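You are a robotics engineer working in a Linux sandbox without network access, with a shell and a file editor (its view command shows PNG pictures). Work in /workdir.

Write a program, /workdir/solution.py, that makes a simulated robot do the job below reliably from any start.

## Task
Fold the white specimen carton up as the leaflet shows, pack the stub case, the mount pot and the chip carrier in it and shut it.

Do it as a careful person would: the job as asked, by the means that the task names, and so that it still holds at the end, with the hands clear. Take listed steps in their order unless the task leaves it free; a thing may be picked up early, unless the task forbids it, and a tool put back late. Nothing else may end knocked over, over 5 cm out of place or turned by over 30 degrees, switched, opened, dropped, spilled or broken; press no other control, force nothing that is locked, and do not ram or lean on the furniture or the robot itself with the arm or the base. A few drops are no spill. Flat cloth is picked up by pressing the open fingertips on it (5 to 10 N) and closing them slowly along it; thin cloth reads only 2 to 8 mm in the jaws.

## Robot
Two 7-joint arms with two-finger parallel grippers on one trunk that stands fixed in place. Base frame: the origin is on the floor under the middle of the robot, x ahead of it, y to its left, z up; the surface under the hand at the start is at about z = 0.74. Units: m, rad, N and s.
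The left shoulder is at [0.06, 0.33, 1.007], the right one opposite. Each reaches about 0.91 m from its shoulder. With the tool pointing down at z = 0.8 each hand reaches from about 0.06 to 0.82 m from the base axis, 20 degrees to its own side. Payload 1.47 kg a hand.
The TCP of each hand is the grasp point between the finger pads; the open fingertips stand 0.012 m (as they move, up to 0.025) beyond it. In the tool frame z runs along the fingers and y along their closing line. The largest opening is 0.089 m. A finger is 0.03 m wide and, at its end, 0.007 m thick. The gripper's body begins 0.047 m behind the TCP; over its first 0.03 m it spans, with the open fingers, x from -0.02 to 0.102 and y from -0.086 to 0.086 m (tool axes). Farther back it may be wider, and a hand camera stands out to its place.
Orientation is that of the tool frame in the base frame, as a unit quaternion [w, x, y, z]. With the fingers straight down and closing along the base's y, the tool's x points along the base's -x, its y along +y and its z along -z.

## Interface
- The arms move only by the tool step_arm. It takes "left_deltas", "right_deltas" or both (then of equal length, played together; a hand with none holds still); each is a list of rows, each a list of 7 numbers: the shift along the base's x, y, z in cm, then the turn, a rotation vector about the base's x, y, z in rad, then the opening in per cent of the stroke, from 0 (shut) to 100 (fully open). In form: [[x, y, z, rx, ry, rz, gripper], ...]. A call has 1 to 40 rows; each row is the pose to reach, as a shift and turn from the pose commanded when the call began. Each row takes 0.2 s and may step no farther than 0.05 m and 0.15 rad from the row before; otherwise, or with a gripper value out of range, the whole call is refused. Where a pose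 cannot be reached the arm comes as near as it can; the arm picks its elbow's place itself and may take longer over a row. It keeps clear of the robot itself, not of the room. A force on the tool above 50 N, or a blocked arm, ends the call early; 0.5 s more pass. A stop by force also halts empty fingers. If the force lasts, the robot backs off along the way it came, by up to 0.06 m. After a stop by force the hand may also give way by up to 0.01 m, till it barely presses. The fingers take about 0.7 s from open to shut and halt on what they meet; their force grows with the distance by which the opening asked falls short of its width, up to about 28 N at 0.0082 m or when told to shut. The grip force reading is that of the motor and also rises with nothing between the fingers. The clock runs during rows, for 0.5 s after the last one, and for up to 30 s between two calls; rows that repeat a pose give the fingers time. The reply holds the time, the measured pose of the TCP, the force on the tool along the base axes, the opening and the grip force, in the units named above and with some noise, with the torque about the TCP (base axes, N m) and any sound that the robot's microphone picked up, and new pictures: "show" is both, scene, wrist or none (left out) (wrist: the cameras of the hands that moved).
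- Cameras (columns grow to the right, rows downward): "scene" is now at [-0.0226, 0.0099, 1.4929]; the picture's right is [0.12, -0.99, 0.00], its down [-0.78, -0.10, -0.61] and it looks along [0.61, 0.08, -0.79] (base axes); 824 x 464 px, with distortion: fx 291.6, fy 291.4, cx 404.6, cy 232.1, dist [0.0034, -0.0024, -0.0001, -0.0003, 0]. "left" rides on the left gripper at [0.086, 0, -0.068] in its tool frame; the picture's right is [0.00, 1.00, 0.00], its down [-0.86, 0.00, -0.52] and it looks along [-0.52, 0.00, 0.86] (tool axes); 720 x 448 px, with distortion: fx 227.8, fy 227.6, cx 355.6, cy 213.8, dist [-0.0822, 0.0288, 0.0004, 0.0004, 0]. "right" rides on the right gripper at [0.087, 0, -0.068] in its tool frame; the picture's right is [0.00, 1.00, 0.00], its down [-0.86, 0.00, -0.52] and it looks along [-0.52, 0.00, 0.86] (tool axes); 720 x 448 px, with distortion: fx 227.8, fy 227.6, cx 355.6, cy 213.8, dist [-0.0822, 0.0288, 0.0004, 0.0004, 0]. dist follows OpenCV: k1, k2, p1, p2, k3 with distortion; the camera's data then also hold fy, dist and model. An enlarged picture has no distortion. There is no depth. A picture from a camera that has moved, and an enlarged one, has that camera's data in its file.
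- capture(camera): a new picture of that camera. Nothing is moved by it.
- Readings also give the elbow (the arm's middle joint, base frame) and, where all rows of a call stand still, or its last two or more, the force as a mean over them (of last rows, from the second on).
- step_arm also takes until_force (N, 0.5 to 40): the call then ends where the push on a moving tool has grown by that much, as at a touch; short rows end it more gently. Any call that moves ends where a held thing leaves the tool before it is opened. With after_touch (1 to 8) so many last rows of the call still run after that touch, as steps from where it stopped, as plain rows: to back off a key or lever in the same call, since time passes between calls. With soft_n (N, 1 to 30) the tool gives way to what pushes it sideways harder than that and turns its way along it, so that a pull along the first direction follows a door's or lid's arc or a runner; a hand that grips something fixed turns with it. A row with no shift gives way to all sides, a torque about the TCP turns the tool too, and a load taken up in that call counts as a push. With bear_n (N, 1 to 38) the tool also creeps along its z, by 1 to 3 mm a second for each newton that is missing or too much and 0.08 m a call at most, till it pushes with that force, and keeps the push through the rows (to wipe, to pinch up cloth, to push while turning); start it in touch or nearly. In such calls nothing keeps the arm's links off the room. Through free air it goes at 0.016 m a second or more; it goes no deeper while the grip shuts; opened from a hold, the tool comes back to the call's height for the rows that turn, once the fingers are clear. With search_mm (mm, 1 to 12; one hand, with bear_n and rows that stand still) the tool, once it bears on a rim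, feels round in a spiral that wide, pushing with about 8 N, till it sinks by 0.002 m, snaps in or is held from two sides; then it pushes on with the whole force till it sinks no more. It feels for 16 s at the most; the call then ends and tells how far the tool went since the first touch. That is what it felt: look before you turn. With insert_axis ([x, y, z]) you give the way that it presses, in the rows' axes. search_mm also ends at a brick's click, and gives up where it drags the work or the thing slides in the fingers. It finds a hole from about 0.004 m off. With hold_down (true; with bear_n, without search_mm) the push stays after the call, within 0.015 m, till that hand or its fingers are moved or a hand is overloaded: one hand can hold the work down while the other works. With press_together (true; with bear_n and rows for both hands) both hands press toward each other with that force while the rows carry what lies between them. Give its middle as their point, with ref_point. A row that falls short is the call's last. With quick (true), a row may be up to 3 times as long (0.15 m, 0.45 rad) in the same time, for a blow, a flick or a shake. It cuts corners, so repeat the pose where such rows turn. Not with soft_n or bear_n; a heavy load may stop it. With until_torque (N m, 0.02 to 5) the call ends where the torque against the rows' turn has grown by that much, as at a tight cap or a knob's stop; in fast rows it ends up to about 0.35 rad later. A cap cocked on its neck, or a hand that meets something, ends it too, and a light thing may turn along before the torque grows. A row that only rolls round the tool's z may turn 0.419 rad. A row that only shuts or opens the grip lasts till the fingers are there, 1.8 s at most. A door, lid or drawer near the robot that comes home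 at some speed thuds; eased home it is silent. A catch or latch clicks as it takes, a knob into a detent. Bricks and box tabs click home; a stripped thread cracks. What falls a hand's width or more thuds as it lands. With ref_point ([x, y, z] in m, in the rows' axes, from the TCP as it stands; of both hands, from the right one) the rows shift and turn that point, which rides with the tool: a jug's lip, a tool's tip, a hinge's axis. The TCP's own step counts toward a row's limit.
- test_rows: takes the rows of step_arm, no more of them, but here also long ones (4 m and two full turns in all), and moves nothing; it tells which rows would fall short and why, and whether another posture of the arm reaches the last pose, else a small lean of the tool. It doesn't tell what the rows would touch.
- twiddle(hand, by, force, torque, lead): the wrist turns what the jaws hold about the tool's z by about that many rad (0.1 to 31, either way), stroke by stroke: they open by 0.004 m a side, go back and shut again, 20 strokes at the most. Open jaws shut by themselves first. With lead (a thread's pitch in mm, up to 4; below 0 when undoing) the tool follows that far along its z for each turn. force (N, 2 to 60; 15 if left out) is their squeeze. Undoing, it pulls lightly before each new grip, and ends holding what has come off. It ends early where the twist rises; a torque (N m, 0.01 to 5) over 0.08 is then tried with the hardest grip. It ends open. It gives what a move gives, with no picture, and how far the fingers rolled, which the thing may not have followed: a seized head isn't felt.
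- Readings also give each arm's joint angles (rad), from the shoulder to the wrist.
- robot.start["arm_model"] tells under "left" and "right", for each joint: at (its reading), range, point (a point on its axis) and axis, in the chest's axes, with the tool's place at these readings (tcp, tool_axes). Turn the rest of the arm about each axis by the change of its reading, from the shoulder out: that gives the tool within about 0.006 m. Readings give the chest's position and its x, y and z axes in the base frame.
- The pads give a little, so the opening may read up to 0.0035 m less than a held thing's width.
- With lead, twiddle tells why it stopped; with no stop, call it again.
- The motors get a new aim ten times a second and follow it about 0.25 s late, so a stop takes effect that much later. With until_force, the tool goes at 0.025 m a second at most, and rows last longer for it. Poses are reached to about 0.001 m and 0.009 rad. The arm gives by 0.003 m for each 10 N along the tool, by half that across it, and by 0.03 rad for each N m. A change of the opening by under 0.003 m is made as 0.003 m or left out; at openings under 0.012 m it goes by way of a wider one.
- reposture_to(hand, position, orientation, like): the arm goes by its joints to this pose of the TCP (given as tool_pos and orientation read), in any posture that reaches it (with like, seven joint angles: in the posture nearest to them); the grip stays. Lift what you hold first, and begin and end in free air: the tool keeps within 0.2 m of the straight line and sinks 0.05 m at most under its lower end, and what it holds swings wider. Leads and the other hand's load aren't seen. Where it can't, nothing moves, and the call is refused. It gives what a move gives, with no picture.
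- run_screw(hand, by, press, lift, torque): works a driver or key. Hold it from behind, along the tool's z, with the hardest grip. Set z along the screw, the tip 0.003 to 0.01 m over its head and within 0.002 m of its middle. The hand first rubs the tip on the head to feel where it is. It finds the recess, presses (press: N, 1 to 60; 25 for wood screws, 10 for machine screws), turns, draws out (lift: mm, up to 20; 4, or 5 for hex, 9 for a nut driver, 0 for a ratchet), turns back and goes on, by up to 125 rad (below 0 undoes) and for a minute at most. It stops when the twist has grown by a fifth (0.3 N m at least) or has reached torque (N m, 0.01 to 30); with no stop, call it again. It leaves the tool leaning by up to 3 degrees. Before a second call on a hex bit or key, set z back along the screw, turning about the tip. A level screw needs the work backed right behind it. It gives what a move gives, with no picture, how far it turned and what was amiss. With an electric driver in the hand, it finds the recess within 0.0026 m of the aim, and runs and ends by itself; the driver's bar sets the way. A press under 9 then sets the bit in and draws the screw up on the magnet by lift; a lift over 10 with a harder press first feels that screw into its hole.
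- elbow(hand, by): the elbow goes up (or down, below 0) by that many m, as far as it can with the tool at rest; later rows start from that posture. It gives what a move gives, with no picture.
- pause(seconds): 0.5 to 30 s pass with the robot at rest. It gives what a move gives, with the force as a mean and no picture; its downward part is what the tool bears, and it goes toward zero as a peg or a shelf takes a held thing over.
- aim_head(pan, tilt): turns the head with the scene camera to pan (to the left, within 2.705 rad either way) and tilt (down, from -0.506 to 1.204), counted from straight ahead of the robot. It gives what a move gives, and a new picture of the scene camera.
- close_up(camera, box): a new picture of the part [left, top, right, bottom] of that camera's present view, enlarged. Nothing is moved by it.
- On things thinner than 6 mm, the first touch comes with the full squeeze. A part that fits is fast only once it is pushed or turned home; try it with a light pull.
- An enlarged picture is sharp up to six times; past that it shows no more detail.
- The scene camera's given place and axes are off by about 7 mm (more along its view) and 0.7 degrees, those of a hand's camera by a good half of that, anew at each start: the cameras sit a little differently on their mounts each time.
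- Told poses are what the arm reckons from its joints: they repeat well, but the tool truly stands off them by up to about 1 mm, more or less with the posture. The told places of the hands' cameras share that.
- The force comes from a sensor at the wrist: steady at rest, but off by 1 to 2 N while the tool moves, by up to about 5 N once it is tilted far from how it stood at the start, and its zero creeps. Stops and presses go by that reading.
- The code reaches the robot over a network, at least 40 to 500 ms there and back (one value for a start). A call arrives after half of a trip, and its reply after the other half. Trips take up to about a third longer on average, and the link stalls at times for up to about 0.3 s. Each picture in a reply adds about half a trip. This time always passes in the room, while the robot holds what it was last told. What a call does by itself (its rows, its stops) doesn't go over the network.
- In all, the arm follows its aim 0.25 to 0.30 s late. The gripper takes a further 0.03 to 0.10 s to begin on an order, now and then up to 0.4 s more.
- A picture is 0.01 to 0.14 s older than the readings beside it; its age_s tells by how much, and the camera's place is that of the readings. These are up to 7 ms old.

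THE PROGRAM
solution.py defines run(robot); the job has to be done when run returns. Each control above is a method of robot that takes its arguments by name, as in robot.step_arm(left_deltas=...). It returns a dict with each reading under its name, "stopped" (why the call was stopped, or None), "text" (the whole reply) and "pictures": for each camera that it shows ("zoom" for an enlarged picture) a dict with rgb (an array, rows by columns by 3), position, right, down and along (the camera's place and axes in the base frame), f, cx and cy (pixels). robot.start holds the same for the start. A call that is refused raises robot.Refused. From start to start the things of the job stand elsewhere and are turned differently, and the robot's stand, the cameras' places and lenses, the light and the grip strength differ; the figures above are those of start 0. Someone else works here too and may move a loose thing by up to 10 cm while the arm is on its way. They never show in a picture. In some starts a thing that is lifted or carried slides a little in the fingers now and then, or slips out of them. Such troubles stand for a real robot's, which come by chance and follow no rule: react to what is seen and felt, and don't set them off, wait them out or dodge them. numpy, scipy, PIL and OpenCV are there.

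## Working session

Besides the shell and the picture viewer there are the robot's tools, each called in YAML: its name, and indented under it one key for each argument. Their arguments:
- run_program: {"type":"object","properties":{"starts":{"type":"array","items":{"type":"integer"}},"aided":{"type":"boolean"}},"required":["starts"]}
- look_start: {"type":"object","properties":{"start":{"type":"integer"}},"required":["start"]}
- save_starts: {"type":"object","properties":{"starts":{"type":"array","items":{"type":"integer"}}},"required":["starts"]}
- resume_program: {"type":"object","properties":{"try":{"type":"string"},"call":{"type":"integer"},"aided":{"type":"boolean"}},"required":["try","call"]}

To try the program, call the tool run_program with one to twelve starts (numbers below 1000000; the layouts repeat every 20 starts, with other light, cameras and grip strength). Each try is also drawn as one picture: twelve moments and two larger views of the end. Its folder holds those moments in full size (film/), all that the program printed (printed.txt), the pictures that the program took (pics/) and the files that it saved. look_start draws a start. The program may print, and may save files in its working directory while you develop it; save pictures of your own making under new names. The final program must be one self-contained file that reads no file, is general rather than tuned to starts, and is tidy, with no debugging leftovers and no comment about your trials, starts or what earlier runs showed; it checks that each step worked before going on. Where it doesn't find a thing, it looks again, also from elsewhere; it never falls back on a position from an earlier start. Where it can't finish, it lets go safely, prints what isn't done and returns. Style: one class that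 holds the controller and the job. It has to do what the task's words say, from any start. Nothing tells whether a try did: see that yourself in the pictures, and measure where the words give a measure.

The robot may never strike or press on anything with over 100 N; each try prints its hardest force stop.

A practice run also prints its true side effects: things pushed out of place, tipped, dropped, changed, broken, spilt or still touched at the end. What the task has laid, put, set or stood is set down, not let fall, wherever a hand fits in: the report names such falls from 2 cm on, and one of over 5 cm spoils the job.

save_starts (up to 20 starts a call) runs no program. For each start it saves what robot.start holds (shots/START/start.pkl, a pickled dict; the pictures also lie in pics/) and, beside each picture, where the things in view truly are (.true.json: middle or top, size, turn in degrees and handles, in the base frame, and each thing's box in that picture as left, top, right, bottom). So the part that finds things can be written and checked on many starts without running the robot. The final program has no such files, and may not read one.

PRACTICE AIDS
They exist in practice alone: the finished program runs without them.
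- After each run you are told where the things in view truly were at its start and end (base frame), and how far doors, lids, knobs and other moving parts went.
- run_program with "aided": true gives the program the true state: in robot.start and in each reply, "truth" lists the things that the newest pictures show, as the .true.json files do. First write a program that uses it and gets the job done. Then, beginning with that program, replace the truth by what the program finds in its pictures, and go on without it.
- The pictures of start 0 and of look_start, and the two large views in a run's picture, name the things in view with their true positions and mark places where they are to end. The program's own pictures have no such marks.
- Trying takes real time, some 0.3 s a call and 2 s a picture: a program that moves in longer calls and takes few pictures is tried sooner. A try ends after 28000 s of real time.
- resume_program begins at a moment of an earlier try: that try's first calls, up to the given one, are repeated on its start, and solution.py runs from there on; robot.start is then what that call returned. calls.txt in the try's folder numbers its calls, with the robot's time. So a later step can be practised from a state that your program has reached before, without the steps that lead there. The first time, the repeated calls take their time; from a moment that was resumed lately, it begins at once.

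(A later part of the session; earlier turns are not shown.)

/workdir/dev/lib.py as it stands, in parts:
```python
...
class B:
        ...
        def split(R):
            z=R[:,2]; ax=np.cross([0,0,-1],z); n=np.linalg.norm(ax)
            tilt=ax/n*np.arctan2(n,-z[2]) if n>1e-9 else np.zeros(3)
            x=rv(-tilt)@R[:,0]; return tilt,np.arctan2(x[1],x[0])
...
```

View /workdir/runs/077_start251000/film.png

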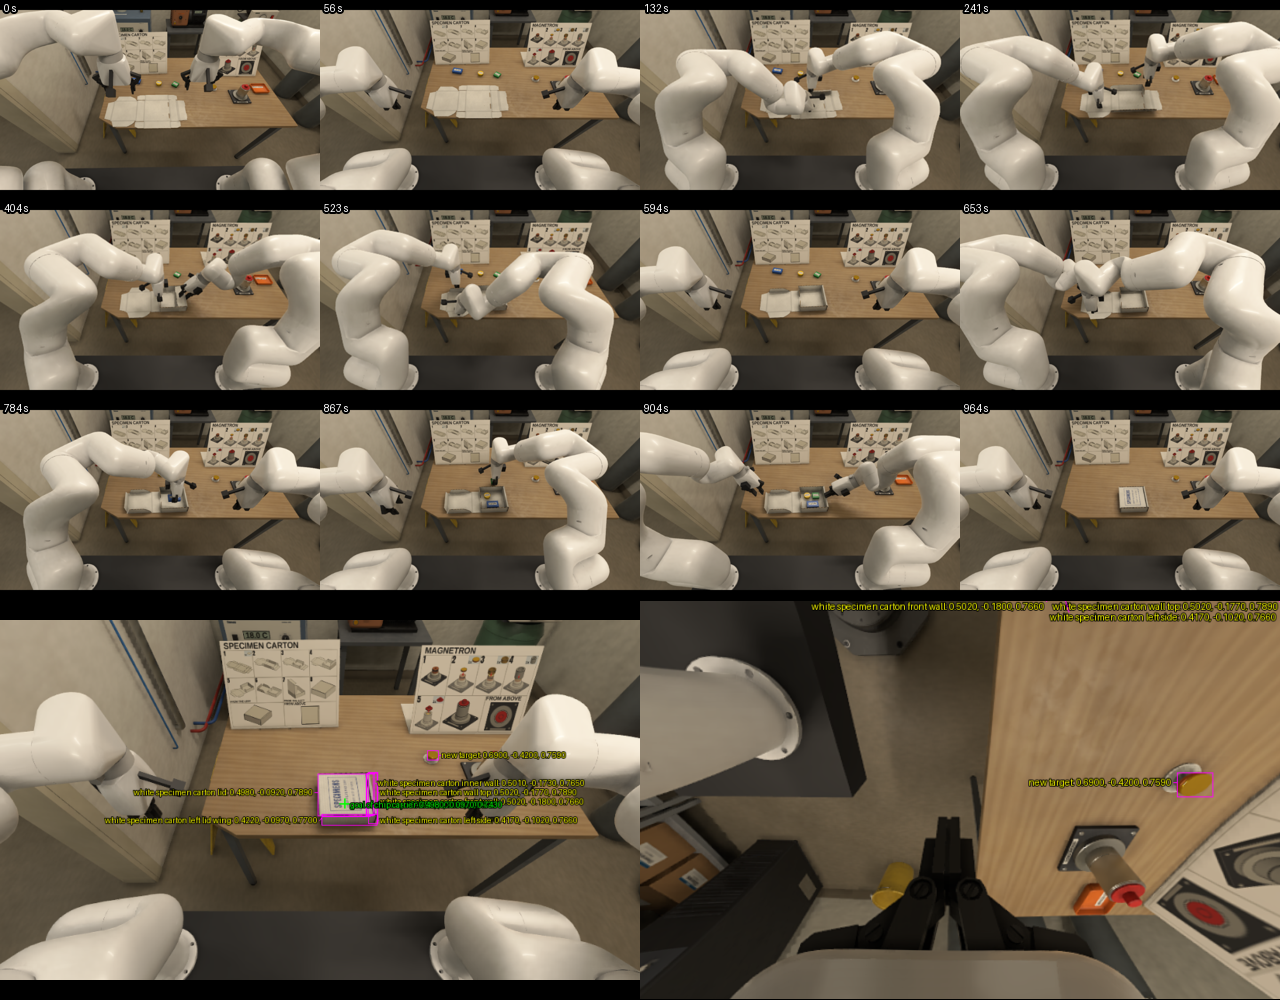

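```bash
cd /workdir; sed -n 215,330p runs/077_start251000/calls.txt | paste - - - ; grep -n "FLAPS" -A12 src/a_model.py | head -40; cat dev/embed.py; cat src/mk.sh; cat src/dev0.py src/y0.py
```

```text
215 465.8 s step_arm	216 467.9 s reposture_to	217 469.1 s step_arm
218 472.6 s reposture_to	219 475.7 s reposture_to	220 478.2 s step_arm
221 481.6 s reposture_to	222 482.1 s capture	223 482.7 s capture
224 483.4 s capture	225 485.4 s step_arm	226 487.3 s step_arm
227 489.1 s step_arm	228 491.1 s step_arm	229 491.6 s capture
230 492.2 s capture	231 492.9 s capture	232 495.7 s step_arm
233 498.0 s step_arm	234 500.0 s step_arm	235 501.6 s step_arm
236 506.6 s step_arm	237 508.2 s step_arm	238 516.0 s step_arm
239 523.0 s step_arm	240 525.0 s step_arm	241 525.4 s capture
242 528.6 s step_arm	243 529.0 s capture	244 529.8 s capture
245 531.6 s step_arm	246 534.0 s reposture_to	247 535.2 s step_arm
248 537.2 s reposture_to	249 539.8 s reposture_to	250 540.2 s capture
251 540.9 s capture	252 541.6 s capture	253 543.5 s step_arm
254 545.6 s step_arm	255 547.4 s step_arm	256 550.0 s step_arm
257 550.5 s capture	258 551.1 s capture	259 551.8 s capture
260 553.8 s step_arm	261 556.6 s step_arm	262 558.5 s step_arm
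263 560.1 s step_arm	264 565.2 s step_arm	265 567.1 s step_arm
266 569.6 s step_arm	267 571.4 s step_arm	268 572.9 s step_arm
269 577.3 s step_arm	270 578.6 s step_arm	271 580.4 s step_arm
272 581.8 s step_arm	273 583.2 s step_arm	274 587.3 s reposture_to
275 590.3 s step_arm	276 592.4 s reposture_to	277 593.9 s aim_head
278 594.6 s capture	279 596.1 s capture	280 596.8 s close_up
281 602.5 s reposture_to	282 606.0 s reposture_to	283 606.5 s capture
284 607.2 s capture	285 607.8 s capture	286 609.8 s step_arm
287 612.1 s step_arm	288 613.8 s step_arm	289 616.3 s step_arm
290 618.3 s step_arm	291 624.3 s step_arm	292 627.4 s step_arm
293 627.8 s capture	294 628.5 s capture	295 629.2 s capture
296 634.3 s reposture_to	297 638.0 s reposture_to	298 640.6 s reposture_to
299 641.1 s capture	300 641.9 s capture	301 642.6 s capture
302 644.5 s step_arm	303 646.6 s step_arm	304 648.4 s step_arm
305 651.0 s step_arm	306 651.4 s capture	307 652.1 s capture
308 652.9 s capture	309 654.9 s step_arm	310 657.6 s step_arm
311 659.6 s step_arm	312 661.3 s step_arm	313 666.3 s step_arm
314 667.9 s step_arm	315 675.7 s step_arm	316 682.5 s step_arm
317 684.5 s step_arm	318 685.0 s capture	319 688.2 s step_arm
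320 688.6 s capture	321 689.3 s capture	322 691.0 s step_arm
323 693.2 s reposture_to	324 694.4 s step_arm	325 697.0 s reposture_to
326 701.3 s reposture_to	327 701.7 s capture	328 702.4 s capture
329 703.1 s capture	330 705.1 s step_arm	
45:FLAPS = {'far side': (49, RIGHT, BACK, 0, 151, 45, (-49.5, 0), FRONT, (-12, 25)),
46-         'near side': (49, LEFT, FRONT, 20, 151, 45, (49.5, 0), BACK, (0, -25)),
47-         'far wing': (40, LEFT, FRONT, 0, 182, 84, (-66, 220), BACK, (-15, -20)),
48-         'near wing': (40, RIGHT, BACK, 25, 182, 84, (55, 220), FRONT, (0, 25)),
49-         'flap': (39, LEFT, FAR, 25, 148, 45, (0, 142), FAR, (0, -8))}
50-
51-# Angles of the folds with the front wall sprung back or locked, and with the lid shut or sprung back.
52-UNLOCKED = {'front': 55, 'top': 42, 'inner': 62}
53-LOCKED = {'front': 89.5, 'top': 91, 'inner': 88, 'far side': 89.3, 'near side': 89.3,
54-          'far front ear': 90, 'near front ear': 90}
55-SHUT = {'back': 88, 'lid': 92, 'flap': 86}
56-SPRUNG = {'back': 52, 'lid': 53, 'flap': 64}
57-
# embed.py RUN NCALL -> src/st.py : state saved at the start of a step (or est of rec: rNN)
import sys,pickle,base64,zlib,numpy as np
run,c=sys.argv[1:3]
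S=pickle.load(open('/workdir/runs/%s/state%03d.pkl'%(run,int(c)),'rb'))
if len(sys.argv)>3:
    r=pickle.load(open('/workdir/runs/%s/rec%03d.pkl'%(run,int(sys.argv[3])),'rb')); S['origin'],S['yaw'],S['angles']=r['est']
for k in('support','room'): S[k]=np.clip(S[k],-120,120).astype(np.int8)
open('/workdir/src/st.py','w').write('import base64,zlib\ndef restore(s,aim=True):\n    S=pickle.loads(zlib.decompress(base64.b64decode(%r)))\n    for k in("support","room"): S[k]=S[k].astype(np.float32)\n    if not aim: del S["aim"]\n    s.__dict__.update(S); s.ncall=%d\n'%(base64.b64encode(zlib.compress(pickle.dumps(S))).decode(),int(c)))
#!/bin/bash
cd /workdir/src; python3 - "$@" <<'P'
import sys,os
h=open('a_head.py').read(); i=h.index('def turn(')
s=h[:i]+open('a_model.py').read()+h[i:]
for f in('b_ctrl.py','c_see.py','d_fold.py','e_pack.py','f_job.py'):
    if os.path.exists(f): s+=open(f).read()
for f in sys.argv[1:]: s+=open(f).read()
open('../solution.py','w').write(s)
P
python3 -m py_compile ../solution.py

import pickle, time
NAMES={'left side':'near side','right side':'far side','left front ear':'near front ear','right front ear':'far front ear','left back ear':'near back ear','right back ear':'far back ear','front wall':'front','wall top':'top','inner wall':'inner','back wall':'back','lid':'lid','lid flap':'flap','left lid wing':'near wing','right lid wing':'far wing'}
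SH={'near side':'ns','far side':'fs','near front ear':'nfe','far front ear':'ffe','near back ear':'nbe','far back ear':'fbe','front':'fw','top':'wt','inner':'iw','back':'bw','lid':'lid','flap':'lf','near wing':'nw','far wing':'fwg'}
class Dev(CartonJob):
    def __init__(s,robot):
        s.T={}; s.fresh=set(); s.ncall=0; s.logf=open('log.txt','w'); s.tracef=open('trace.txt','w'); s.nrec=0; s.t0=time.time(); s.shots=[]
        s.eat(robot.start); CartonJob.__init__(s,robot)
    def eat(s,r):
        if r.get('truth'):
            s.fresh=set()
            for t in r['truth']:
                n=t['name'].replace('white specimen carton ',''); n=NAMES.get(n,n); s.T[n]=t; s.fresh.add(n)
    def call(s,control,**a):
        s.ncall+=1; r=CartonJob.call(s,control,**a); s.eat(r)
        if r.get('stopped') and 'changed by as much' not in r['stopped']: s.log('  !stop',r['stopped'][:110])
        for l in r['text'].split('\n'):
            if 'heard' in l or 'out of reach' in l or 'other arm' in l: s.log('  !',l[:160])
        if control=='step_arm':
            o=' '.join('%s%s F%s w%.1f'%(h[0].upper(),np.round(s.tip(h),1).tolist(),np.round(s.force(h),1).tolist(),s.opening(h)) for h in(LEFT,RIGHT) if h+'_deltas' in a or h in s.pressing)
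            print(('c%d t%.1f '%(s.ncall,r['time'])+o+' '+' '.join('%s=%s'%(k[:5],v) for k,v in a.items() if k in('bear_n','until_force'))).replace(', ',','),file=s.tracef,flush=True)
        return r
    def log(s,*a): print(*a,file=s.logf,flush=True); print('   ',*a,file=s.tracef,flush=True)
    def true_pose(s):
        if 'white specimen carton' not in s.T: return None
        c=s.T['white specimen carton']; yaw=np.radians(c['yaw'])
        K={'front':(0,-81.7),'back':(0,81.7),'near side':(-81.5,0),'far side':(81.5,0)}
        if abs(s.T.get('back',{}).get('now',9))<0.5 and abs(s.T.get('lid',{}).get('now',9))<0.5: K['lid']=(0,130); K['flap']=(0,283)
        A=[(0,0)];Q=[c['centre'][:2]]
        for n,k in K.items():
            if n in s.fresh: A.append(k);Q.append(s.T[n]['pivot'][:2])
        A=np.array(A,float);Q=1000*np.array(Q)
        if len(A)>2:
            a=A-A.mean(0);q=Q-Q.mean(0); y2=np.arctan2((a[:,0]*q[:,1]-a[:,1]*q[:,0]).sum(),(a*q).sum())
            yaw=np.clip(y2,yaw-0.0087,yaw+0.0087)
        yaw=np.degrees(yaw); return np.r_[Q.mean(0)-turn(UP,yaw)[:2,:2]@A.mean(0),yaw]
    def true_angles(s): return {n:s.T[n]['now'] for n in SH if n in s.T}
    def note(s,tag):
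        p=s.true_pose(); o='%-11s c%d t%.0f'%(tag,s.ncall,s.reply['time'])
        for h in(LEFT,RIGHT): o+=' %s%s F%s w%.0f'%(h[0].upper(),np.round(s.tip(h)).astype(int).tolist(),np.round(s.force(h)).astype(int).tolist(),s.opening(h))
        if p is not None:
            o+=' | %.0f,%.0f,%.1f t%s '%(*s.to_carton([p[0],p[1],740])[:2],p[2]-s.yaw,s.T['white specimen carton'].get('tilt'))
            o+=' '.join('%s%s%.0f'%(SH[n],'=' if n in s.fresh else '~',v) for n,v in s.true_angles().items() if abs(v)>1)
        s.log(o.replace(', ',','))
    def record(s,pics,tag=''):
        s.nrec+=1
        P={k:{a:(b if a!='rgb' else cv2.imencode('.png',b)[1]) for a,b in v.items()} for k,v in pics.items()}
        pickle.dump(dict(pics=P,pose=s.true_pose(),angles=s.true_angles(),fresh=set(s.fresh),truth=dict(s.T),tag=tag,est=(s.origin.copy(),s.yaw,dict(s.angles)),before=getattr(s,"before",None),places=dict(s.places),mounts=dict(s.mounts),reply={k:v for k,v in s.reply.items() if k not in('pictures','truth')},ncall=s.ncall),open('rec%03d.pkl'%s.nrec,'wb'))
class Y(Dev):
    """vision-driven; the truth is only logged"""
    def look(s,camera,at=None):
        v=CartonJob.look(s,camera,at); s.shots.append((camera if at is None else 'zoom',s.raw)); return v
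    def call(s,control,**a):
        r=Dev.call(s,control,**a)
        if control in('capture','close_up'): s.raw=list(r['pictures'].values())[0]
        return r
    def flush(s,tag):
        P={}
        for c,p in s.shots:
            while c in P: c+="'"
            P[c]=p
        s.record(P,tag); s.shots=[]
    def fit(s,views,*a,**k):
        est=(s.origin.copy(),s.yaw,dict(s.angles),set(s.loose)); q=CartonJob.fit(s,views,*a,**k); p=s.true_pose(); s.before=est; s.flush('fit')
        if p is not None:
            e=np.r_[s.to_carton([p[0],p[1],740])[:2],p[2]-s.yaw]; A=s.true_angles()
            bad=' '.join('%s%+.0f'%(SH[n],s.angles[n]-A[n]) for n in A if n in s.fresh and abs(s.angles[n]-A[n])>6)
            s.log('  fit r%d q%.2f %s %s'%(s.nrec,q,np.round(e,1).tolist(),bad))
        else: s.log('  fit r%d q%.2f'%(s.nrec,q))
        return q
    def spot(s,view,name,near=None):
        ok=CartonJob.spot(s,view,name,near); T=s.T.get(name)
        if s.shots: s.flush('spot')
        if ok and T: m=180 if name[0]=='s' else 90; f=s.places[name]; s.log('  spot r%d'%s.nrec,name[:4],np.round(np.r_[f[:2]-1000*np.array(T['centre'][:2]),0 if name[0]=='m' else (f[2]-T['yaw']+m/2)%m-m/2],1).tolist(),'tilt',T.get('tilt'),s.stances[name][2],round(min(float(d[1]) for d in s.debug),1))
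        else: s.log('  spot r%d'%s.nrec,name[:4],ok,sorted(round(float(d[1]),1) for d in s.debug)[:2])
        return ok
    def fold_angle(s,views,name):
        s.before=(s.origin.copy(),s.yaw,dict(s.angles),set(s.loose)); a=CartonJob.fold_angle(s,views,name); s.flush('angle '+name); t=s.true_angles().get(name)
        s.log('  angle r%d %s %.0f true %s%s'%(s.nrec,name,a,t,'' if name in s.fresh else ' stale'))
        return a
    def attempt(s,title,*a):
        s.log('#',title,'c%d'%s.ncall); pickle.dump({k:getattr(s,k) for k in STATE},open('state%03d.pkl'%s.ncall,'wb'))
        return CartonJob.attempt(s,title,*a)
STATE=('aim','origin','yaw','angles','loose','mounts','places','support','room','clicks')
MAXFAIL=5
def guarded(s,f):
    try: f()
    except SystemError: pass
    except Exception:
        import traceback; s.note('EXC'); s.log(traceback.format_exc()[-500:])
    s.note('end'); s.log('real %.0f'%(time.time()-s.t0))
def run(robot):
    s=Y(robot); guarded(s,s.run)
```

View /workdir/runs/077_start251000/film/05_523s.png

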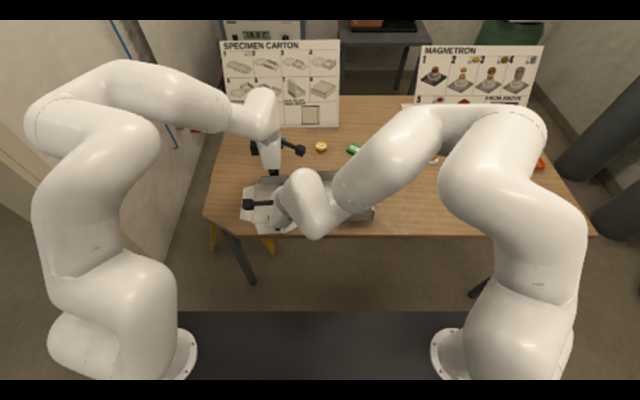

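```bash
cd /workdir; cat > solution.py <<'E'
import numpy as np
from PIL import Image
def run(robot):
    print(robot.start['text'][:1800])
    for c in ('scene','left','right'):
        r=robot.capture(camera=c)
        for t in r.get('truth',[]):
            if 'wing' in t['name'] or t['name'].endswith('carton') or t['name'].endswith('lid'): print(c,t['name'],t.get('now'),t.get('centre'),t.get('yaw'),t.get('tilt'))
E
```

```text
(no output)
```

resume_program:
  try: "077_start251000"
  call: 264
  aided: true

```text
start 251000: the program ran to its end; ended at 567 s after 3 calls; force stops 0; side effects: post box lid is still touched; picture: runs/078_start251000/film.png
truly, at the start (base frame, m): white specimen carton middle [0.503, -0.01, 0.741], turned 0.0 degrees; stub case middle [0.767, 0.145, 0.75], turned -102.0 degrees; white specimen carton inside top [0.503, -0.008, 0.743], turned 0.0 degrees; mount pot middle [0.737, -0.027, 0.75], turned -111.0 degrees; chip carrier middle [0.727, -0.148, 0.749], turned 54.0 degrees; white specimen carton left front ear middle [0.398, -0.117, 0.741], turned to -0.0 degrees (shut 90.0, open 0.0); white specimen carton inner wall middle [0.503, -0.17, 0.741], turned to 0.0 degrees (shut 90.0, open 0.0); white specimen carton wall top middle [0.503, -0.143, 0.741], turned to 0.0 degrees (shut 90.0, open 0.0); white specimen carton front wall middle [0.503, -0.116, 0.741], turned to -0.0 degrees (shut 90.0, open 0.0); white specimen carton left back ear middle [0.398, 0.095, 0.741], turned to 0.0 degrees (shut 90.0, open 0.0); white specimen carton left lid wing middle [0.407, 0.199, 0.741], turned to 0.0 degrees (shut 90.0, open 0.0); white specimen carton left side middle [0.397, -0.01, 0.741], turned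 to -0.0 degrees (shut 90.0, open 0.0); white specimen carton right front ear middle [0.609, -0.117, 0.741], turned to -0.0 degrees (shut 90.0, open 0.0); white specimen carton back wall middle [0.503, 0.096, 0.741], turned to 0.0 degrees (shut 90.0, open 0.0); white specimen carton lid middle [0.503, 0.196, 0.741], turned to 0.0 degrees (shut 90.0, open 0.0); white specimen carton lid flap middle [0.503, 0.292, 0.741], turned to -0.0 degrees (shut 90.0, open 0.0)
truly, at the end (base frame, m): white specimen carton middle [0.51, -0.093, 0.742], turned 3.0 degrees; stub case middle [0.767, 0.145, 0.75], turned -102.0 degrees; white specimen carton inside top [0.51, -0.092, 0.743], turned 3.0 degrees; mount pot middle [0.737, -0.027, 0.75], turned -111.0 degrees; chip carrier middle [0.727, -0.148, 0.749], turned 54.0 degrees; white specimen carton right lid wing middle [0.576, 0.119, 0.76], turned to 92.9 degrees (shut 90.0, open 0.0); white specimen carton lid middle [0.5, 0.113, 0.741], turned to 0.0 degrees (shut 90.0, open 0.0); white specimen carton left lid wing middle [0.404, 0.111, 0.742], turned to -0.0 degrees (shut 90.0, open 0.0); white specimen carton lid flap middle [0.495, 0.208, 0.742], turned to 0.2 degrees (shut 90.0, open 0.0); white specimen carton back wall middle [0.505, 0.012, 0.742], turned to -0.0 degrees (shut 90.0, open 0.0); white specimen carton left back ear middle [0.452, -0.02, 0.766], turned to 94.7 degrees (shut 90.0, open 0.0); white specimen carton right back ear middle [0.561, -0.015, 0.766], turned to 94.6 degrees (shut 90.0, open 0.0); white specimen carton left side middle [0.428, -0.097, 0.766], turned to 89.6 degrees (shut 90.0, open 0.0); white specimen carton right side middle [0.592, -0.089, 0.766], turned to 89.6 degrees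 (shut 90.0, open 0.0); white specimen carton inner wall middle [0.514, -0.168, 0.765], turned to 85.8 degrees (shut 90.0, open 0.0); white specimen carton wall top middle [0.514, -0.172, 0.789], turned to 93.3 degrees (shut 90.0, open 0.0)
truly, parts that move: white specimen carton left front ear turns from 90 (shut) to 0 (open) degrees: -0 at the start, -2.4 to 156.3 on the way, 89.6 at the end; white specimen carton inner wall turns from 90 (shut) to 0 (open) degrees: 0 at the start, 0 to 107.1 on the way, 85.8 at the end; white specimen carton wall top turns from 90 (shut) to 0 (open) degrees: 0 at the start, -0.2 to 98.2 on the way, 93.3 at the end; white specimen carton front wall turns from 90 (shut) to 0 (open) degrees: -0 at the start, -2.3 to 92.6 on the way, 89.4 at the end; white specimen carton left back ear turns from 90 (shut) to 0 (open) degrees: 0 at the start, -2.4 to 172 on the way, 94.7 at the end; white specimen carton left lid wing turns from 90 (shut) to 0 (open) degrees: 0 at the start, -0.1 to 1.6 on the way, -0 at the end; white specimen carton left side turns from 90 (shut) to 0 (open) degrees: -0 at the start, -0 to 135.8 on the way, 89.6 at the end; white specimen carton right front ear turns from 90 (shut) to 0 (open) degrees: -0 at the start, -3.3 to 156.8 on the way, 89.6 at the end
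time: 565.2
left_tool_pos: [0.5527, 0.1403, 0.7707]
left_orientation: [0.141, 0.706, -0.673, 0.17]
left_ft_force: [1.8, -1.7, 29.5]
left_still pressing with: 30
left_ft_torque: [0.13, -0.07, -0.03]
left_grip_width: 0.0
left_finger_force: 22.4
left_joint angles: [0.154, 0.454, 0.124, 2.119, 0.763, 0.532, -1.922]
left_elbow: [0.232, 0.2971, 1.2481]
right_tool_pos: [0.453, 0.1247, 0.7871]
right_orientation: [0.0, 0.688, 0.725, 0.0]
right_ft_force: [-0.2, 0.0, -0.1]
right_ft_torque: [0.0, -0.02, 0.01]
right_grip_width: 0.0
right_finger_force: 19.5
right_joint angles: [0.853, 0.656, 0.007, 1.655, -0.005, 0.833, -0.763]
right_elbow: [0.2048, -0.164, 1.2068]
right joints allow a turn about the tool's z of: [2.443, -2.618]
chest position: [-0.0003, -0.0001, 1.007]
chest axes: [[1.0, 0.0, 0.0005], [0.0, 1.0, 0.0001], [-0.0005, -0.0001, 1.0]]
head pan, tilt: [-0.002, 0.948]
scene white specimen carton None [0.51, -0.093, 0.742] 3.0 0
scene white specimen carton right lid wing 92.9 [0.576, 0.119, 0.76] None None
scene white specimen carton lid 0.0 [0.5, 0.113, 0.741] None None
scene white specimen carton left lid wing -0.0 [0.404, 0.111, 0.742] None None
left white specimen carton None [0.51, -0.093, 0.742] 3.0 0
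left white specimen carton right lid wing 92.9 [0.576, 0.119, 0.76] None None
left white specimen carton lid 0.0 [0.5, 0.113, 0.741] None None
left white specimen carton left lid wing -0.0 [0.404, 0.111, 0.742] None None
right white specimen carton None [0.51, -0.093, 0.742] 3.0 0
right white specimen carton right lid wing 92.9 [0.576, 0.119, 0.76] None None
right white specimen carton lid 0.0 [0.5, 0.113, 0.741] None None
right white specimen carton left lid wing -0.0 [0.404, 0.111, 0.742] None None
```

resume_program:
  try: "077_start251000"
  call: 269
  aided: true

```text
start 251000: the program ran to its end; ended at 580 s after 3 calls; force stops 0; side effects: post box lid is still touched; picture: runs/079_start251000/film.png
truly, at the start (base frame, m): white specimen carton middle [0.503, -0.01, 0.741], turned 0.0 degrees; stub case middle [0.767, 0.145, 0.75], turned -102.0 degrees; white specimen carton inside top [0.503, -0.008, 0.743], turned 0.0 degrees; mount pot middle [0.737, -0.027, 0.75], turned -111.0 degrees; chip carrier middle [0.727, -0.148, 0.749], turned 54.0 degrees; white specimen carton left front ear middle [0.398, -0.117, 0.741], turned to -0.0 degrees (shut 90.0, open 0.0); white specimen carton inner wall middle [0.503, -0.17, 0.741], turned to 0.0 degrees (shut 90.0, open 0.0); white specimen carton wall top middle [0.503, -0.143, 0.741], turned to 0.0 degrees (shut 90.0, open 0.0); white specimen carton front wall middle [0.503, -0.116, 0.741], turned to -0.0 degrees (shut 90.0, open 0.0); white specimen carton left back ear middle [0.398, 0.095, 0.741], turned to 0.0 degrees (shut 90.0, open 0.0); white specimen carton left lid wing middle [0.407, 0.199, 0.741], turned to 0.0 degrees (shut 90.0, open 0.0); white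 specimen carton left side middle [0.397, -0.01, 0.741], turned to -0.0 degrees (shut 90.0, open 0.0); white specimen carton right front ear middle [0.609, -0.117, 0.741], turned to -0.0 degrees (shut 90.0, open 0.0); white specimen carton back wall middle [0.503, 0.096, 0.741], turned to 0.0 degrees (shut 90.0, open 0.0); white specimen carton lid middle [0.503, 0.196, 0.741], turned to 0.0 degrees (shut 90.0, open 0.0); white specimen carton lid flap middle [0.503, 0.292, 0.741], turned to -0.0 degrees (shut 90.0, open 0.0)
truly, at the end (base frame, m): white specimen carton middle [0.51, -0.093, 0.742], turned 3.0 degrees; stub case middle [0.767, 0.145, 0.75], turned -102.0 degrees; white specimen carton inside top [0.51, -0.092, 0.743], turned 3.0 degrees; mount pot middle [0.737, -0.027, 0.75], turned -111.0 degrees; chip carrier middle [0.727, -0.148, 0.749], turned 54.0 degrees; white specimen carton right lid wing middle [0.576, 0.119, 0.76], turned to 92.9 degrees (shut 90.0, open 0.0); white specimen carton lid middle [0.5, 0.113, 0.741], turned to 0.0 degrees (shut 90.0, open 0.0); white specimen carton left lid wing middle [0.404, 0.111, 0.742], turned to -0.0 degrees (shut 90.0, open 0.0); white specimen carton lid flap middle [0.495, 0.208, 0.742], turned to 0.2 degrees (shut 90.0, open 0.0); white specimen carton back wall middle [0.505, 0.012, 0.742], turned to -0.0 degrees (shut 90.0, open 0.0); white specimen carton left back ear middle [0.452, -0.02, 0.766], turned to 94.7 degrees (shut 90.0, open 0.0); white specimen carton right back ear middle [0.561, -0.015, 0.766], turned to 94.6 degrees (shut 90.0, open 0.0); white specimen carton left side middle [0.428, -0.097, 0.766], turned to 89.6 degrees (shut 90.0, open 0.0); white specimen carton right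 side middle [0.592, -0.089, 0.766], turned to 89.6 degrees (shut 90.0, open 0.0); white specimen carton inner wall middle [0.514, -0.168, 0.765], turned to 85.8 degrees (shut 90.0, open 0.0); white specimen carton wall top middle [0.514, -0.172, 0.789], turned to 93.3 degrees (shut 90.0, open 0.0)
truly, parts that move: white specimen carton left front ear turns from 90 (shut) to 0 (open) degrees: -0 at the start, -0 to -0 on the way, -0 at the end; white specimen carton inner wall turns from 90 (shut) to 0 (open) degrees: 0 at the start, 0 to 85.8 on the way, 85.8 at the end; white specimen carton wall top turns from 90 (shut) to 0 (open) degrees: 0 at the start, 0 to 93.3 on the way, 93.3 at the end; white specimen carton front wall turns from 90 (shut) to 0 (open) degrees: -0 at the start, -0 to -0 on the way, -0 at the end; white specimen carton left back ear turns from 90 (shut) to 0 (open) degrees: 0 at the start, 0 to 94.7 on the way, 94.7 at the end; white specimen carton left lid wing turns from 90 (shut) to 0 (open) degrees: 0 at the start, 0 to 0 on the way, -0 at the end; white specimen carton left side turns from 90 (shut) to 0 (open) degrees: -0 at the start, -0 to 89.6 on the way, 89.6 at the end; white specimen carton right front ear turns from 90 (shut) to 0 (open) degrees: -0 at the start, -0 to -0 on the way, -0 at the end
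time: 577.3
left_tool_pos: [0.5527, 0.1403, 0.7707]
left_orientation: [0.141, 0.706, -0.673, 0.17]
left_ft_force: [1.8, -1.7, 29.3]
left_still pressing with: 30
left_ft_torque: [0.14, -0.09, -0.02]
left_grip_width: 0.0
left_finger_force: 22.4
left_joint angles: [0.154, 0.454, 0.124, 2.119, 0.763, 0.532, -1.922]
left_elbow: [0.232, 0.2971, 1.2481]
right_tool_pos: [0.4528, 0.1249, 0.7886]
right_orientation: [0.0, 0.688, 0.725, 0.0]
right_ft_force: [-0.4, -0.1, 0.1]
right_ft_torque: [0.01, -0.03, 0.0]
right_grip_width: 0.0
right_finger_force: 19.5
right_joint angles: [0.829, 0.653, 0.035, 1.655, -0.028, 0.834, -0.747]
right_elbow: [0.2068, -0.167, 1.2078]
right hand out of reach, approached as far as the arm can: row 17 (row 17: the arm would meet the robot's body; short by 0.001 m and 0.0 rad)
right joints allow a turn about the tool's z of: [2.793, -2.618]
chest position: [-0.0003, -0.0001, 1.007]
chest axes: [[1.0, 0.0, 0.0005], [0.0, 1.0, 0.0002], [-0.0005, -0.0002, 1.0]]
head pan, tilt: [-0.002, 0.948]
scene white specimen carton None [0.51, -0.093, 0.742] 3.0 0
scene white specimen carton right lid wing 92.9 [0.576, 0.119, 0.76] None None
scene white specimen carton lid 0.0 [0.5, 0.113, 0.741] None None
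scene white specimen carton left lid wing -0.0 [0.404, 0.111, 0.742] None None
left white specimen carton None [0.51, -0.093, 0.742] 3.0 0
left white specimen carton right lid wing 92.9 [0.576, 0.119, 0.76] None None
left white specimen carton lid 0.0 [0.5, 0.113, 0.741] None None
left white specimen carton left lid wing -0.0 [0.404, 0.111, 0.742] None None
right white specimen carton None [0.51, -0.093, 0.742] 3.0 0
right white specimen carton right lid wing 92.9 [0.576, 0.119, 0.76] None None
right white specimen carton lid 0.0 [0.5, 0.113, 0.741] None None
right white specimen carton left lid wing -0.0 [0.404, 0.111, 0.742] None None
```

resume_program:
  try: "077_start251000"
  call: 291
  aided: true

```text
start 251000: the program ran to its end; ended at 626 s after 3 calls; force stops 1, the hardest at 59 N; side effects: post box is still touched; post box lid is still touched; picture: runs/080_start251000/film.png
truly, at the start (base frame, m): white specimen carton middle [0.503, -0.01, 0.741], turned 0.0 degrees; stub case middle [0.767, 0.145, 0.75], turned -102.0 degrees; white specimen carton inside top [0.503, -0.008, 0.743], turned 0.0 degrees; mount pot middle [0.737, -0.027, 0.75], turned -111.0 degrees; chip carrier middle [0.727, -0.148, 0.749], turned 54.0 degrees; white specimen carton left front ear middle [0.398, -0.117, 0.741], turned to -0.0 degrees (shut 90.0, open 0.0); white specimen carton inner wall middle [0.503, -0.17, 0.741], turned to 0.0 degrees (shut 90.0, open 0.0); white specimen carton wall top middle [0.503, -0.143, 0.741], turned to 0.0 degrees (shut 90.0, open 0.0); white specimen carton front wall middle [0.503, -0.116, 0.741], turned to -0.0 degrees (shut 90.0, open 0.0); white specimen carton left back ear middle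 [0.398, 0.095, 0.741], turned to 0.0 degrees (shut 90.0, open 0.0); white specimen carton left lid wing middle [0.407, 0.199, 0.741], turned to 0.0 degrees (shut 90.0, open 0.0); white specimen carton left side middle [0.397, -0.01, 0.741], turned to -0.0 degrees (shut 90.0, open 0.0); white specimen carton right front ear middle [0.609, -0.117, 0.741], turned to -0.0 degrees (shut 90.0, open 0.0); white specimen carton back wall middle [0.503, 0.096, 0.741], turned to 0.0 degrees (shut 90.0, open 0.0); white specimen carton lid middle [0.503, 0.196, 0.741], turned to 0.0 degrees (shut 90.0, open 0.0); white specimen carton lid flap middle [0.503, 0.292, 0.741], turned to -0.0 degrees (shut 90.0, open 0.0)
truly, at the end (base frame, m): white specimen carton middle [0.503, -0.096, 0.741], turned 3.0 degrees; stub case middle [0.767, 0.145, 0.75], turned -102.0 degrees; white specimen carton inside top [0.503, -0.094, 0.743], turned 3.0 degrees; mount pot middle [0.737, -0.027, 0.75], turned -111.0 degrees; white specimen carton lid middle [0.492, 0.11, 0.741], turned to -0.0 degrees (shut 90.0, open 0.0); white specimen carton inner wall middle [0.507, -0.171, 0.765], turned to 85.9 degrees (shut 90.0, open 0.0); white specimen carton front wall middle [0.507, -0.178, 0.766], turned to 89.4 degrees (shut 90.0, open 0.0); white specimen carton wall top middle [0.507, -0.175, 0.789], turned to 93.3 degrees (shut 90.0, open 0.0); white specimen carton lid flap middle [0.487, 0.206, 0.742], turned to 0.2 degrees (shut 90.0, open 0.0); white specimen carton left front ear middle [0.455, -0.177, 0.766], turned to 89.6 degrees (shut 90.0, open 0.0); white specimen carton right front ear middle [0.559, -0.172, 0.766], turned to 89.6 degrees (shut 90.0, open 0.0); white specimen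 carton left side middle [0.421, -0.1, 0.766], turned to 89.6 degrees (shut 90.0, open 0.0); white specimen carton right lid wing middle [0.568, 0.117, 0.76], turned to 92.9 degrees (shut 90.0, open 0.0); white specimen carton right side middle [0.584, -0.092, 0.766], turned to 89.6 degrees (shut 90.0, open 0.0); white specimen carton left lid wing middle [0.397, 0.108, 0.741], turned to 0.0 degrees (shut 90.0, open 0.0); white specimen carton left back ear middle [0.444, -0.023, 0.766], turned to 94.7 degrees (shut 90.0, open 0.0)
truly, parts that move: white specimen carton left front ear turns from 90 (shut) to 0 (open) degrees: -0 at the start, -0 to 89.6 on the way, 89.6 at the end; white specimen carton inner wall turns from 90 (shut) to 0 (open) degrees: 0 at the start, 0 to 85.9 on the way, 85.9 at the end; white specimen carton wall top turns from 90 (shut) to 0 (open) degrees: 0 at the start, 0 to 93.3 on the way, 93.3 at the end; white specimen carton front wall turns from 90 (shut) to 0 (open) degrees: -0 at the start, -0 to 89.4 on the way, 89.4 at the end; white specimen carton left back ear turns from 90 (shut) to 0 (open) degrees: 0 at the start, 0 to 94.7 on the way, 94.7 at the end; white specimen carton left lid wing turns from 90 (shut) to 0 (open) degrees: 0 at the start, 0 to 0 on the way, 0 at the end; white specimen carton left side turns from 90 (shut) to 0 (open) degrees: -0 at the start, -0 to 89.6 on the way, 89.6 at the end; white specimen carton right front ear turns from 90 (shut) to 0 (open) degrees: -0 at the start, -0 to 89.6 on the way, 89.6 at the end
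time: 623.3
left_tool_pos: [0.4881, 0.1435, 0.767]
left_orientation: [0.0, 1.0, 0.031, 0.007]
left_ft_force: [4.7, 7.3, 18.2]
left_ft_torque: [0.2, 0.11, -0.11]
left_grip_width: 0.0
left_finger_force: 22.4
left_joint angles: [0.407, 0.333, 0.005, 2.267, -0.019, 0.527, 0.489]
left_elbow: [0.194, 0.2721, 1.2671]
right_tool_pos: [0.5016, -0.116, 0.7674]
right_orientation: [-0.008, 0.999, 0.03, 0.013]
right_ft_force: [6.4, 1.0, 18.1]
right_ft_torque: [0.04, 0.07, -0.01]
right_grip_width: 0.0
right_finger_force: 21.5
right_joint angles: [0.435, 0.384, 0.014, 2.192, 0.0, 0.536, 0.389]
right_elbow: [0.2028, -0.263, 1.2588]
left joints allow a turn about the tool's z of: [4.189, -3.316]
right joints allow a turn about the tool's z of: [3.316, -4.189]
chest position: [-0.0002, 0.0002, 1.007]
chest axes: [[1.0, 0.0, 0.0003], [0.0, 1.0, -0.0002], [-0.0003, 0.0002, 1.0]]
head pan, tilt: [-0.002, 0.948]
stops so far: 1, the hardest at 59 N
scene white specimen carton None [0.503, -0.096, 0.741] 3.0 0
scene white specimen carton lid -0.0 [0.492, 0.11, 0.741] None None
scene white specimen carton right lid wing 92.9 [0.568, 0.117, 0.76] None None
scene white specimen carton left lid wing 0.0 [0.397, 0.108, 0.741] None None
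left white specimen carton None [0.503, -0.096, 0.741] 3.0 0
left white specimen carton lid -0.0 [0.492, 0.11, 0.741] None None
left white specimen carton right lid wing 92.9 [0.568, 0.117, 0.76] None None
left white specimen carton left lid wing 0.0 [0.397, 0.108, 0.741] None None
right white specimen carton None [0.503, -0.096, 0.741] 3.0 0
right white specimen carton lid -0.0 [0.492, 0.11, 0.741] None None
right white specimen carton right lid wing 92.9 [0.568, 0.117, 0.76] None None
right white specimen carton left lid wing 0.0 [0.397, 0.108, 0.741] None None
```

```bash
cd /workdir; cp solution.py dev/peek.py; cp dev/final_077.py solution.py; ls runs | tail -4
```

```text
077_start673470
078_start251000
079_start251000
080_start251000
```

```bash
cd /workdir; cat > solution.py <<'E'
def run(robot):
    print('\n'.join(l for l in robot.start['text'].split('\n') if 'right' in l or 'stop' in l or 'touch' in l))
    robot.capture(camera='right'); robot.close_up(camera='right', box=[255,150,455,350]); robot.capture(camera='scene')
E
```

```text
(no output)
```

resume_program:
  try: "077_start251000"
  call: 261

```text
start 251000: the program ran to its end; ended at 559 s after 3 calls; force stops 0; side effects: post box lid is still touched; post box left dust is still touched; picture: runs/081_start251000/film.png
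truly, at the start (base frame, m): white specimen carton middle [0.503, -0.01, 0.741], turned 0.0 degrees; stub case middle [0.767, 0.145, 0.75], turned -102.0 degrees; white specimen carton inside top [0.503, -0.008, 0.743], turned 0.0 degrees; mount pot middle [0.737, -0.027, 0.75], turned -111.0 degrees; chip carrier middle [0.727, -0.148, 0.749], turned 54.0 degrees; white specimen carton left front ear middle [0.398, -0.117, 0.741], turned to -0.0 degrees (shut 90.0, open 0.0); white specimen carton inner wall middle [0.503, -0.17, 0.741], turned to 0.0 degrees (shut 90.0, open 0.0); white specimen carton wall top middle [0.503, -0.143, 0.741], turned to 0.0 degrees (shut 90.0, open 0.0); white specimen carton front wall middle [0.503, -0.116, 0.741], turned to -0.0 degrees (shut 90.0, open 0.0); white specimen carton left back ear middle [0.398, 0.095, 0.741], turned to 0.0 degrees (shut 90.0, open 0.0); white specimen carton left lid wing middle [0.407, 0.199, 0.741], turned to 0.0 degrees (shut 90.0, open 0.0); white specimen carton left side middle [0.397, -0.01, 0.741], turned to -0.0 degrees (shut 90.0, open 0.0); white specimen carton right front ear middle [0.609, -0.117, 0.741], turned to -0.0 degrees (shut 90.0, open 0.0); white specimen carton back wall middle [0.503, 0.096, 0.741], turned to 0.0 degrees (shut 90.0, open 0.0); white specimen carton lid middle [0.503, 0.196, 0.741], turned to 0.0 degrees (shut 90.0, open 0.0); white specimen carton lid flap middle [0.503, 0.292, 0.741], turned to -0.0 degrees (shut 90.0, open 0.0)
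truly, at the end (base frame, m): white specimen carton middle [0.51, -0.093, 0.742], turned 3.0 degrees; stub case middle [0.767, 0.145, 0.75], turned -102.0 degrees; white specimen carton inside top [0.51, -0.092, 0.743], turned 3.0 degrees; mount pot middle [0.737, -0.027, 0.75], turned -111.0 degrees; chip carrier middle [0.727, -0.148, 0.749], turned 54.0 degrees; white specimen carton right lid wing middle [0.576, 0.119, 0.76], turned to 92.9 degrees (shut 90.0, open 0.0); white specimen carton left lid wing middle [0.404, 0.111, 0.742], turned to -0.0 degrees (shut 90.0, open 0.0); white specimen carton lid middle [0.5, 0.113, 0.741], turned to 0.0 degrees (shut 90.0, open 0.0); white specimen carton lid flap middle [0.495, 0.208, 0.742], turned to 0.2 degrees (shut 90.0, open 0.0); white specimen carton back wall middle [0.505, 0.012, 0.742], turned to -0.0 degrees (shut 90.0, open 0.0); white specimen carton right back ear middle [0.561, -0.015, 0.766], turned to 94.6 degrees (shut 90.0, open 0.0); white specimen carton left back ear middle [0.452, -0.02, 0.766], turned to 94.7 degrees (shut 90.0, open 0.0); white specimen carton left side middle [0.428, -0.097, 0.766], turned to 89.6 degrees (shut 90.0, open 0.0); white specimen carton right side middle [0.592, -0.089, 0.766], turned to 89.6 degrees (shut 90.0, open 0.0); white specimen carton left front ear middle [0.461, -0.174, 0.766], turned to 89.6 degrees (shut 90.0, open 0.0); white specimen carton right front ear middle [0.566, -0.169, 0.766], turned to 89.6 degrees (shut 90.0, open 0.0)
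truly, parts that move: white specimen carton left front ear turns from 90 (shut) to 0 (open) degrees: -0 at the start, -2.4 to 156.3 on the way, 89.6 at the end; white specimen carton inner wall turns from 90 (shut) to 0 (open) degrees: 0 at the start, 0 to 107.1 on the way, 85.8 at the end; white specimen carton wall top turns from 90 (shut) to 0 (open) degrees: 0 at the start, -0.2 to 98.2 on the way, 93.3 at the end; white specimen carton front wall turns from 90 (shut) to 0 (open) degrees: -0 at the start, -2.3 to 92.6 on the way, 89.4 at the end; white specimen carton left back ear turns from 90 (shut) to 0 (open) degrees: 0 at the start, -2.4 to 172 on the way, 94.7 at the end; white specimen carton left lid wing turns from 90 (shut) to 0 (open) degrees: 0 at the start, 0 to 1.6 on the way, -0 at the end; white specimen carton left side turns from 90 (shut) to 0 (open) degrees: -0 at the start, -0 to 135.8 on the way, 89.6 at the end; white specimen carton right front ear turns from 90 (shut) to 0 (open) degrees: -0 at the start, -3.3 to 156.8 on the way, 89.6 at the end
right_tool_pos: [0.3709, 0.1204, 0.7598]
right_orientation: [0.0, 0.688, 0.725, 0.0]
right_ft_force: [-0.6, 0.1, 0.5]
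right_ft_torque: [0.03, -0.04, 0.01]
right_grip_width: 0.0
right_finger_force: 19.5
right_joint angles: [0.958, 0.557, 0.009, 1.92, -0.007, 0.665, -0.653]
right_elbow: [0.1738, -0.167, 1.2278]
right joints allow a turn about the tool's z of: [4.363, -2.967]
stopped in row 7 (right hand): the force on the tool changed by as much as was asked; the commanded pose now lies on the row's line, as far along as the tool got
```

resume_program:
  try: "077_start251000"
  call: 263

```text
start 251000: the program ran to its end; ended at 562 s after 3 calls; force stops 0; side effects: post box lid is still touched; post box left dust is still touched; picture: runs/082_start251000/film.png
truly, at the start (base frame, m): white specimen carton middle [0.503, -0.01, 0.741], turned 0.0 degrees; stub case middle [0.767, 0.145, 0.75], turned -102.0 degrees; white specimen carton inside top [0.503, -0.008, 0.743], turned 0.0 degrees; mount pot middle [0.737, -0.027, 0.75], turned -111.0 degrees; chip carrier middle [0.727, -0.148, 0.749], turned 54.0 degrees; white specimen carton left front ear middle [0.398, -0.117, 0.741], turned to -0.0 degrees (shut 90.0, open 0.0); white specimen carton inner wall middle [0.503, -0.17, 0.741], turned to 0.0 degrees (shut 90.0, open 0.0); white specimen carton wall top middle [0.503, -0.143, 0.741], turned to 0.0 degrees (shut 90.0, open 0.0); white specimen carton front wall middle [0.503, -0.116, 0.741], turned to -0.0 degrees (shut 90.0, open 0.0); white specimen carton left back ear middle [0.398, 0.095, 0.741], turned to 0.0 degrees (shut 90.0, open 0.0); white specimen carton left lid wing middle [0.407, 0.199, 0.741], turned to 0.0 degrees (shut 90.0, open 0.0); white specimen carton left side middle [0.397, -0.01, 0.741], turned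 to -0.0 degrees (shut 90.0, open 0.0); white specimen carton right front ear middle [0.609, -0.117, 0.741], turned to -0.0 degrees (shut 90.0, open 0.0); white specimen carton back wall middle [0.503, 0.096, 0.741], turned to 0.0 degrees (shut 90.0, open 0.0); white specimen carton lid middle [0.503, 0.196, 0.741], turned to 0.0 degrees (shut 90.0, open 0.0); white specimen carton lid flap middle [0.503, 0.292, 0.741], turned to -0.0 degrees (shut 90.0, open 0.0)
truly, at the end (base frame, m): white specimen carton middle [0.51, -0.093, 0.742], turned 3.0 degrees; stub case middle [0.767, 0.145, 0.75], turned -102.0 degrees; white specimen carton inside top [0.51, -0.092, 0.743], turned 3.0 degrees; mount pot middle [0.737, -0.027, 0.75], turned -111.0 degrees; chip carrier middle [0.727, -0.148, 0.749], turned 54.0 degrees; white specimen carton right lid wing middle [0.576, 0.119, 0.76], turned to 92.9 degrees (shut 90.0, open 0.0); white specimen carton left lid wing middle [0.404, 0.111, 0.741], turned to -0.1 degrees (shut 90.0, open 0.0); white specimen carton lid middle [0.5, 0.113, 0.741], turned to 0.0 degrees (shut 90.0, open 0.0); white specimen carton lid flap middle [0.495, 0.208, 0.742], turned to 0.2 degrees (shut 90.0, open 0.0); white specimen carton back wall middle [0.505, 0.012, 0.742], turned to -0.0 degrees (shut 90.0, open 0.0); white specimen carton right back ear middle [0.561, -0.015, 0.766], turned to 94.6 degrees (shut 90.0, open 0.0); white specimen carton left back ear middle [0.452, -0.02, 0.766], turned to 94.7 degrees (shut 90.0, open 0.0); white specimen carton left side middle [0.428, -0.097, 0.766], turned to 89.6 degrees (shut 90.0, open 0.0); white specimen carton right side middle [0.592, -0.089, 0.766], turned to 89.6 degrees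 (shut 90.0, open 0.0); white specimen carton inner wall middle [0.514, -0.168, 0.765], turned to 85.8 degrees (shut 90.0, open 0.0); white specimen carton wall top middle [0.514, -0.172, 0.789], turned to 93.3 degrees (shut 90.0, open 0.0)
truly, parts that move: white specimen carton left front ear turns from 90 (shut) to 0 (open) degrees: -0 at the start, -0 to -0 on the way, -0 at the end; white specimen carton inner wall turns from 90 (shut) to 0 (open) degrees: 0 at the start, 0 to 85.8 on the way, 85.8 at the end; white specimen carton wall top turns from 90 (shut) to 0 (open) degrees: 0 at the start, 0 to 93.3 on the way, 93.3 at the end; white specimen carton front wall turns from 90 (shut) to 0 (open) degrees: -0 at the start, -0 to -0 on the way, -0 at the end; white specimen carton left back ear turns from 90 (shut) to 0 (open) degrees: 0 at the start, 0 to 94.7 on the way, 94.7 at the end; white specimen carton left lid wing turns from 90 (shut) to 0 (open) degrees: 0 at the start, -0.1 to 0 on the way, -0.1 at the end; white specimen carton left side turns from 90 (shut) to 0 (open) degrees: -0 at the start, -0 to 89.6 on the way, 89.6 at the end; white specimen carton right front ear turns from 90 (shut) to 0 (open) degrees: -0 at the start, -0 to -0 on the way, -0 at the end
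right_tool_pos: [0.3731, 0.1213, 0.7598]
right_orientation: [-0.001, 0.687, 0.727, -0.004]
right_ft_force: [-13.0, -6.4, 11.0]
right_mean force: [-11.77, -5.79, 10.44]
right_ft_torque: [-0.04, 0.07, -0.13]
right_grip_width: 0.0
right_finger_force: 19.4
right_joint angles: [0.949, 0.567, 0.014, 1.901, -0.003, 0.682, -0.661]
right_elbow: [0.1771, -0.166, 1.226]
right joints allow a turn about the tool's z of: [4.363, -2.967]
```

```bash
cd /workdir; cp dev/final_077.py solution.py; ls runs | tail -2; ls runs/082*/pics | tail; grep -l "slid over" runs/*/log.txt | tail -30; grep -h "slid over" runs/0[5-7]*/log.txt | cut -c1-200 | tail -20
```

```text
081_start251000
082_start251000
309_right.json
309_right.png
310_zoom.json
310_zoom.png
311_scene.json
311_scene.png
runs/054_start0/log.txt
runs/054_start12/log.txt
runs/057_start17/log.txt
slid over   c92 t181 L[-50,1,8] F[-2,0,29] w0 R[55,0,36] F[3,0,1] w0 | 1,-1,-0.1 t0 fs=134 ffe=-1 fbe=-1
slid over   c97 t193 L[-49,1,8] F[-3,0,29] w0 R[54,0,36] F[3,-1,1] w0 | 1,-1,-0.1 t0 fs=135 ffe=-1 fbe=-1
slid over   c102 t204 L[-49,1,8] F[-2,1,29] w0 R[52,0,36] F[2,-1,2] w0 | 1,-1,-0.1 t0 fs=135 ffe=-1 fbe=-1
slid over   c128 t247 L[-51,1,8] F[-3,1,30] w0 R[51,1,36] F[2,0,2] w0 | 0,-1,-0.1 t0 fs=135 ffe=-2 fbe=-2
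slid over   c133 t259 L[-51,1,8] F[-2,0,29] w0 R[52,0,36] F[3,0,2] w0 | 1,-1,-0.2 t0 fs=135 ffe=-2 fbe=-2
slid over   c138 t271 L[-50,1,8] F[-2,0,29] w0 R[50,0,36] F[3,0,1] w0 | 1,-1,-0.2 t0 fs=135 ffe=-2 fbe=-2
slid over   c287 t503 L[0,229,26] F[0,0,0] w0 R[0,141,2] F[-1,-2,29] w0 | -0,-1,-0.1 t0 ns=89 fs=89 nfe~90 ffe~90 nbe=94 fbe=94 fw~89 wt=91 iw=89 nw=90 fwg=90
slid over   c239 t420 L[80,220,26] F[0,0,0] w0 R[-68,220,7] F[-3,1,28] w0 | 1,0,0.7 t0 ns=89 fs=89 nfe=90 ffe~90 nbe=94 fbe=94 fw~89 wt~85 iw=94 nw=2 fwg=11
```

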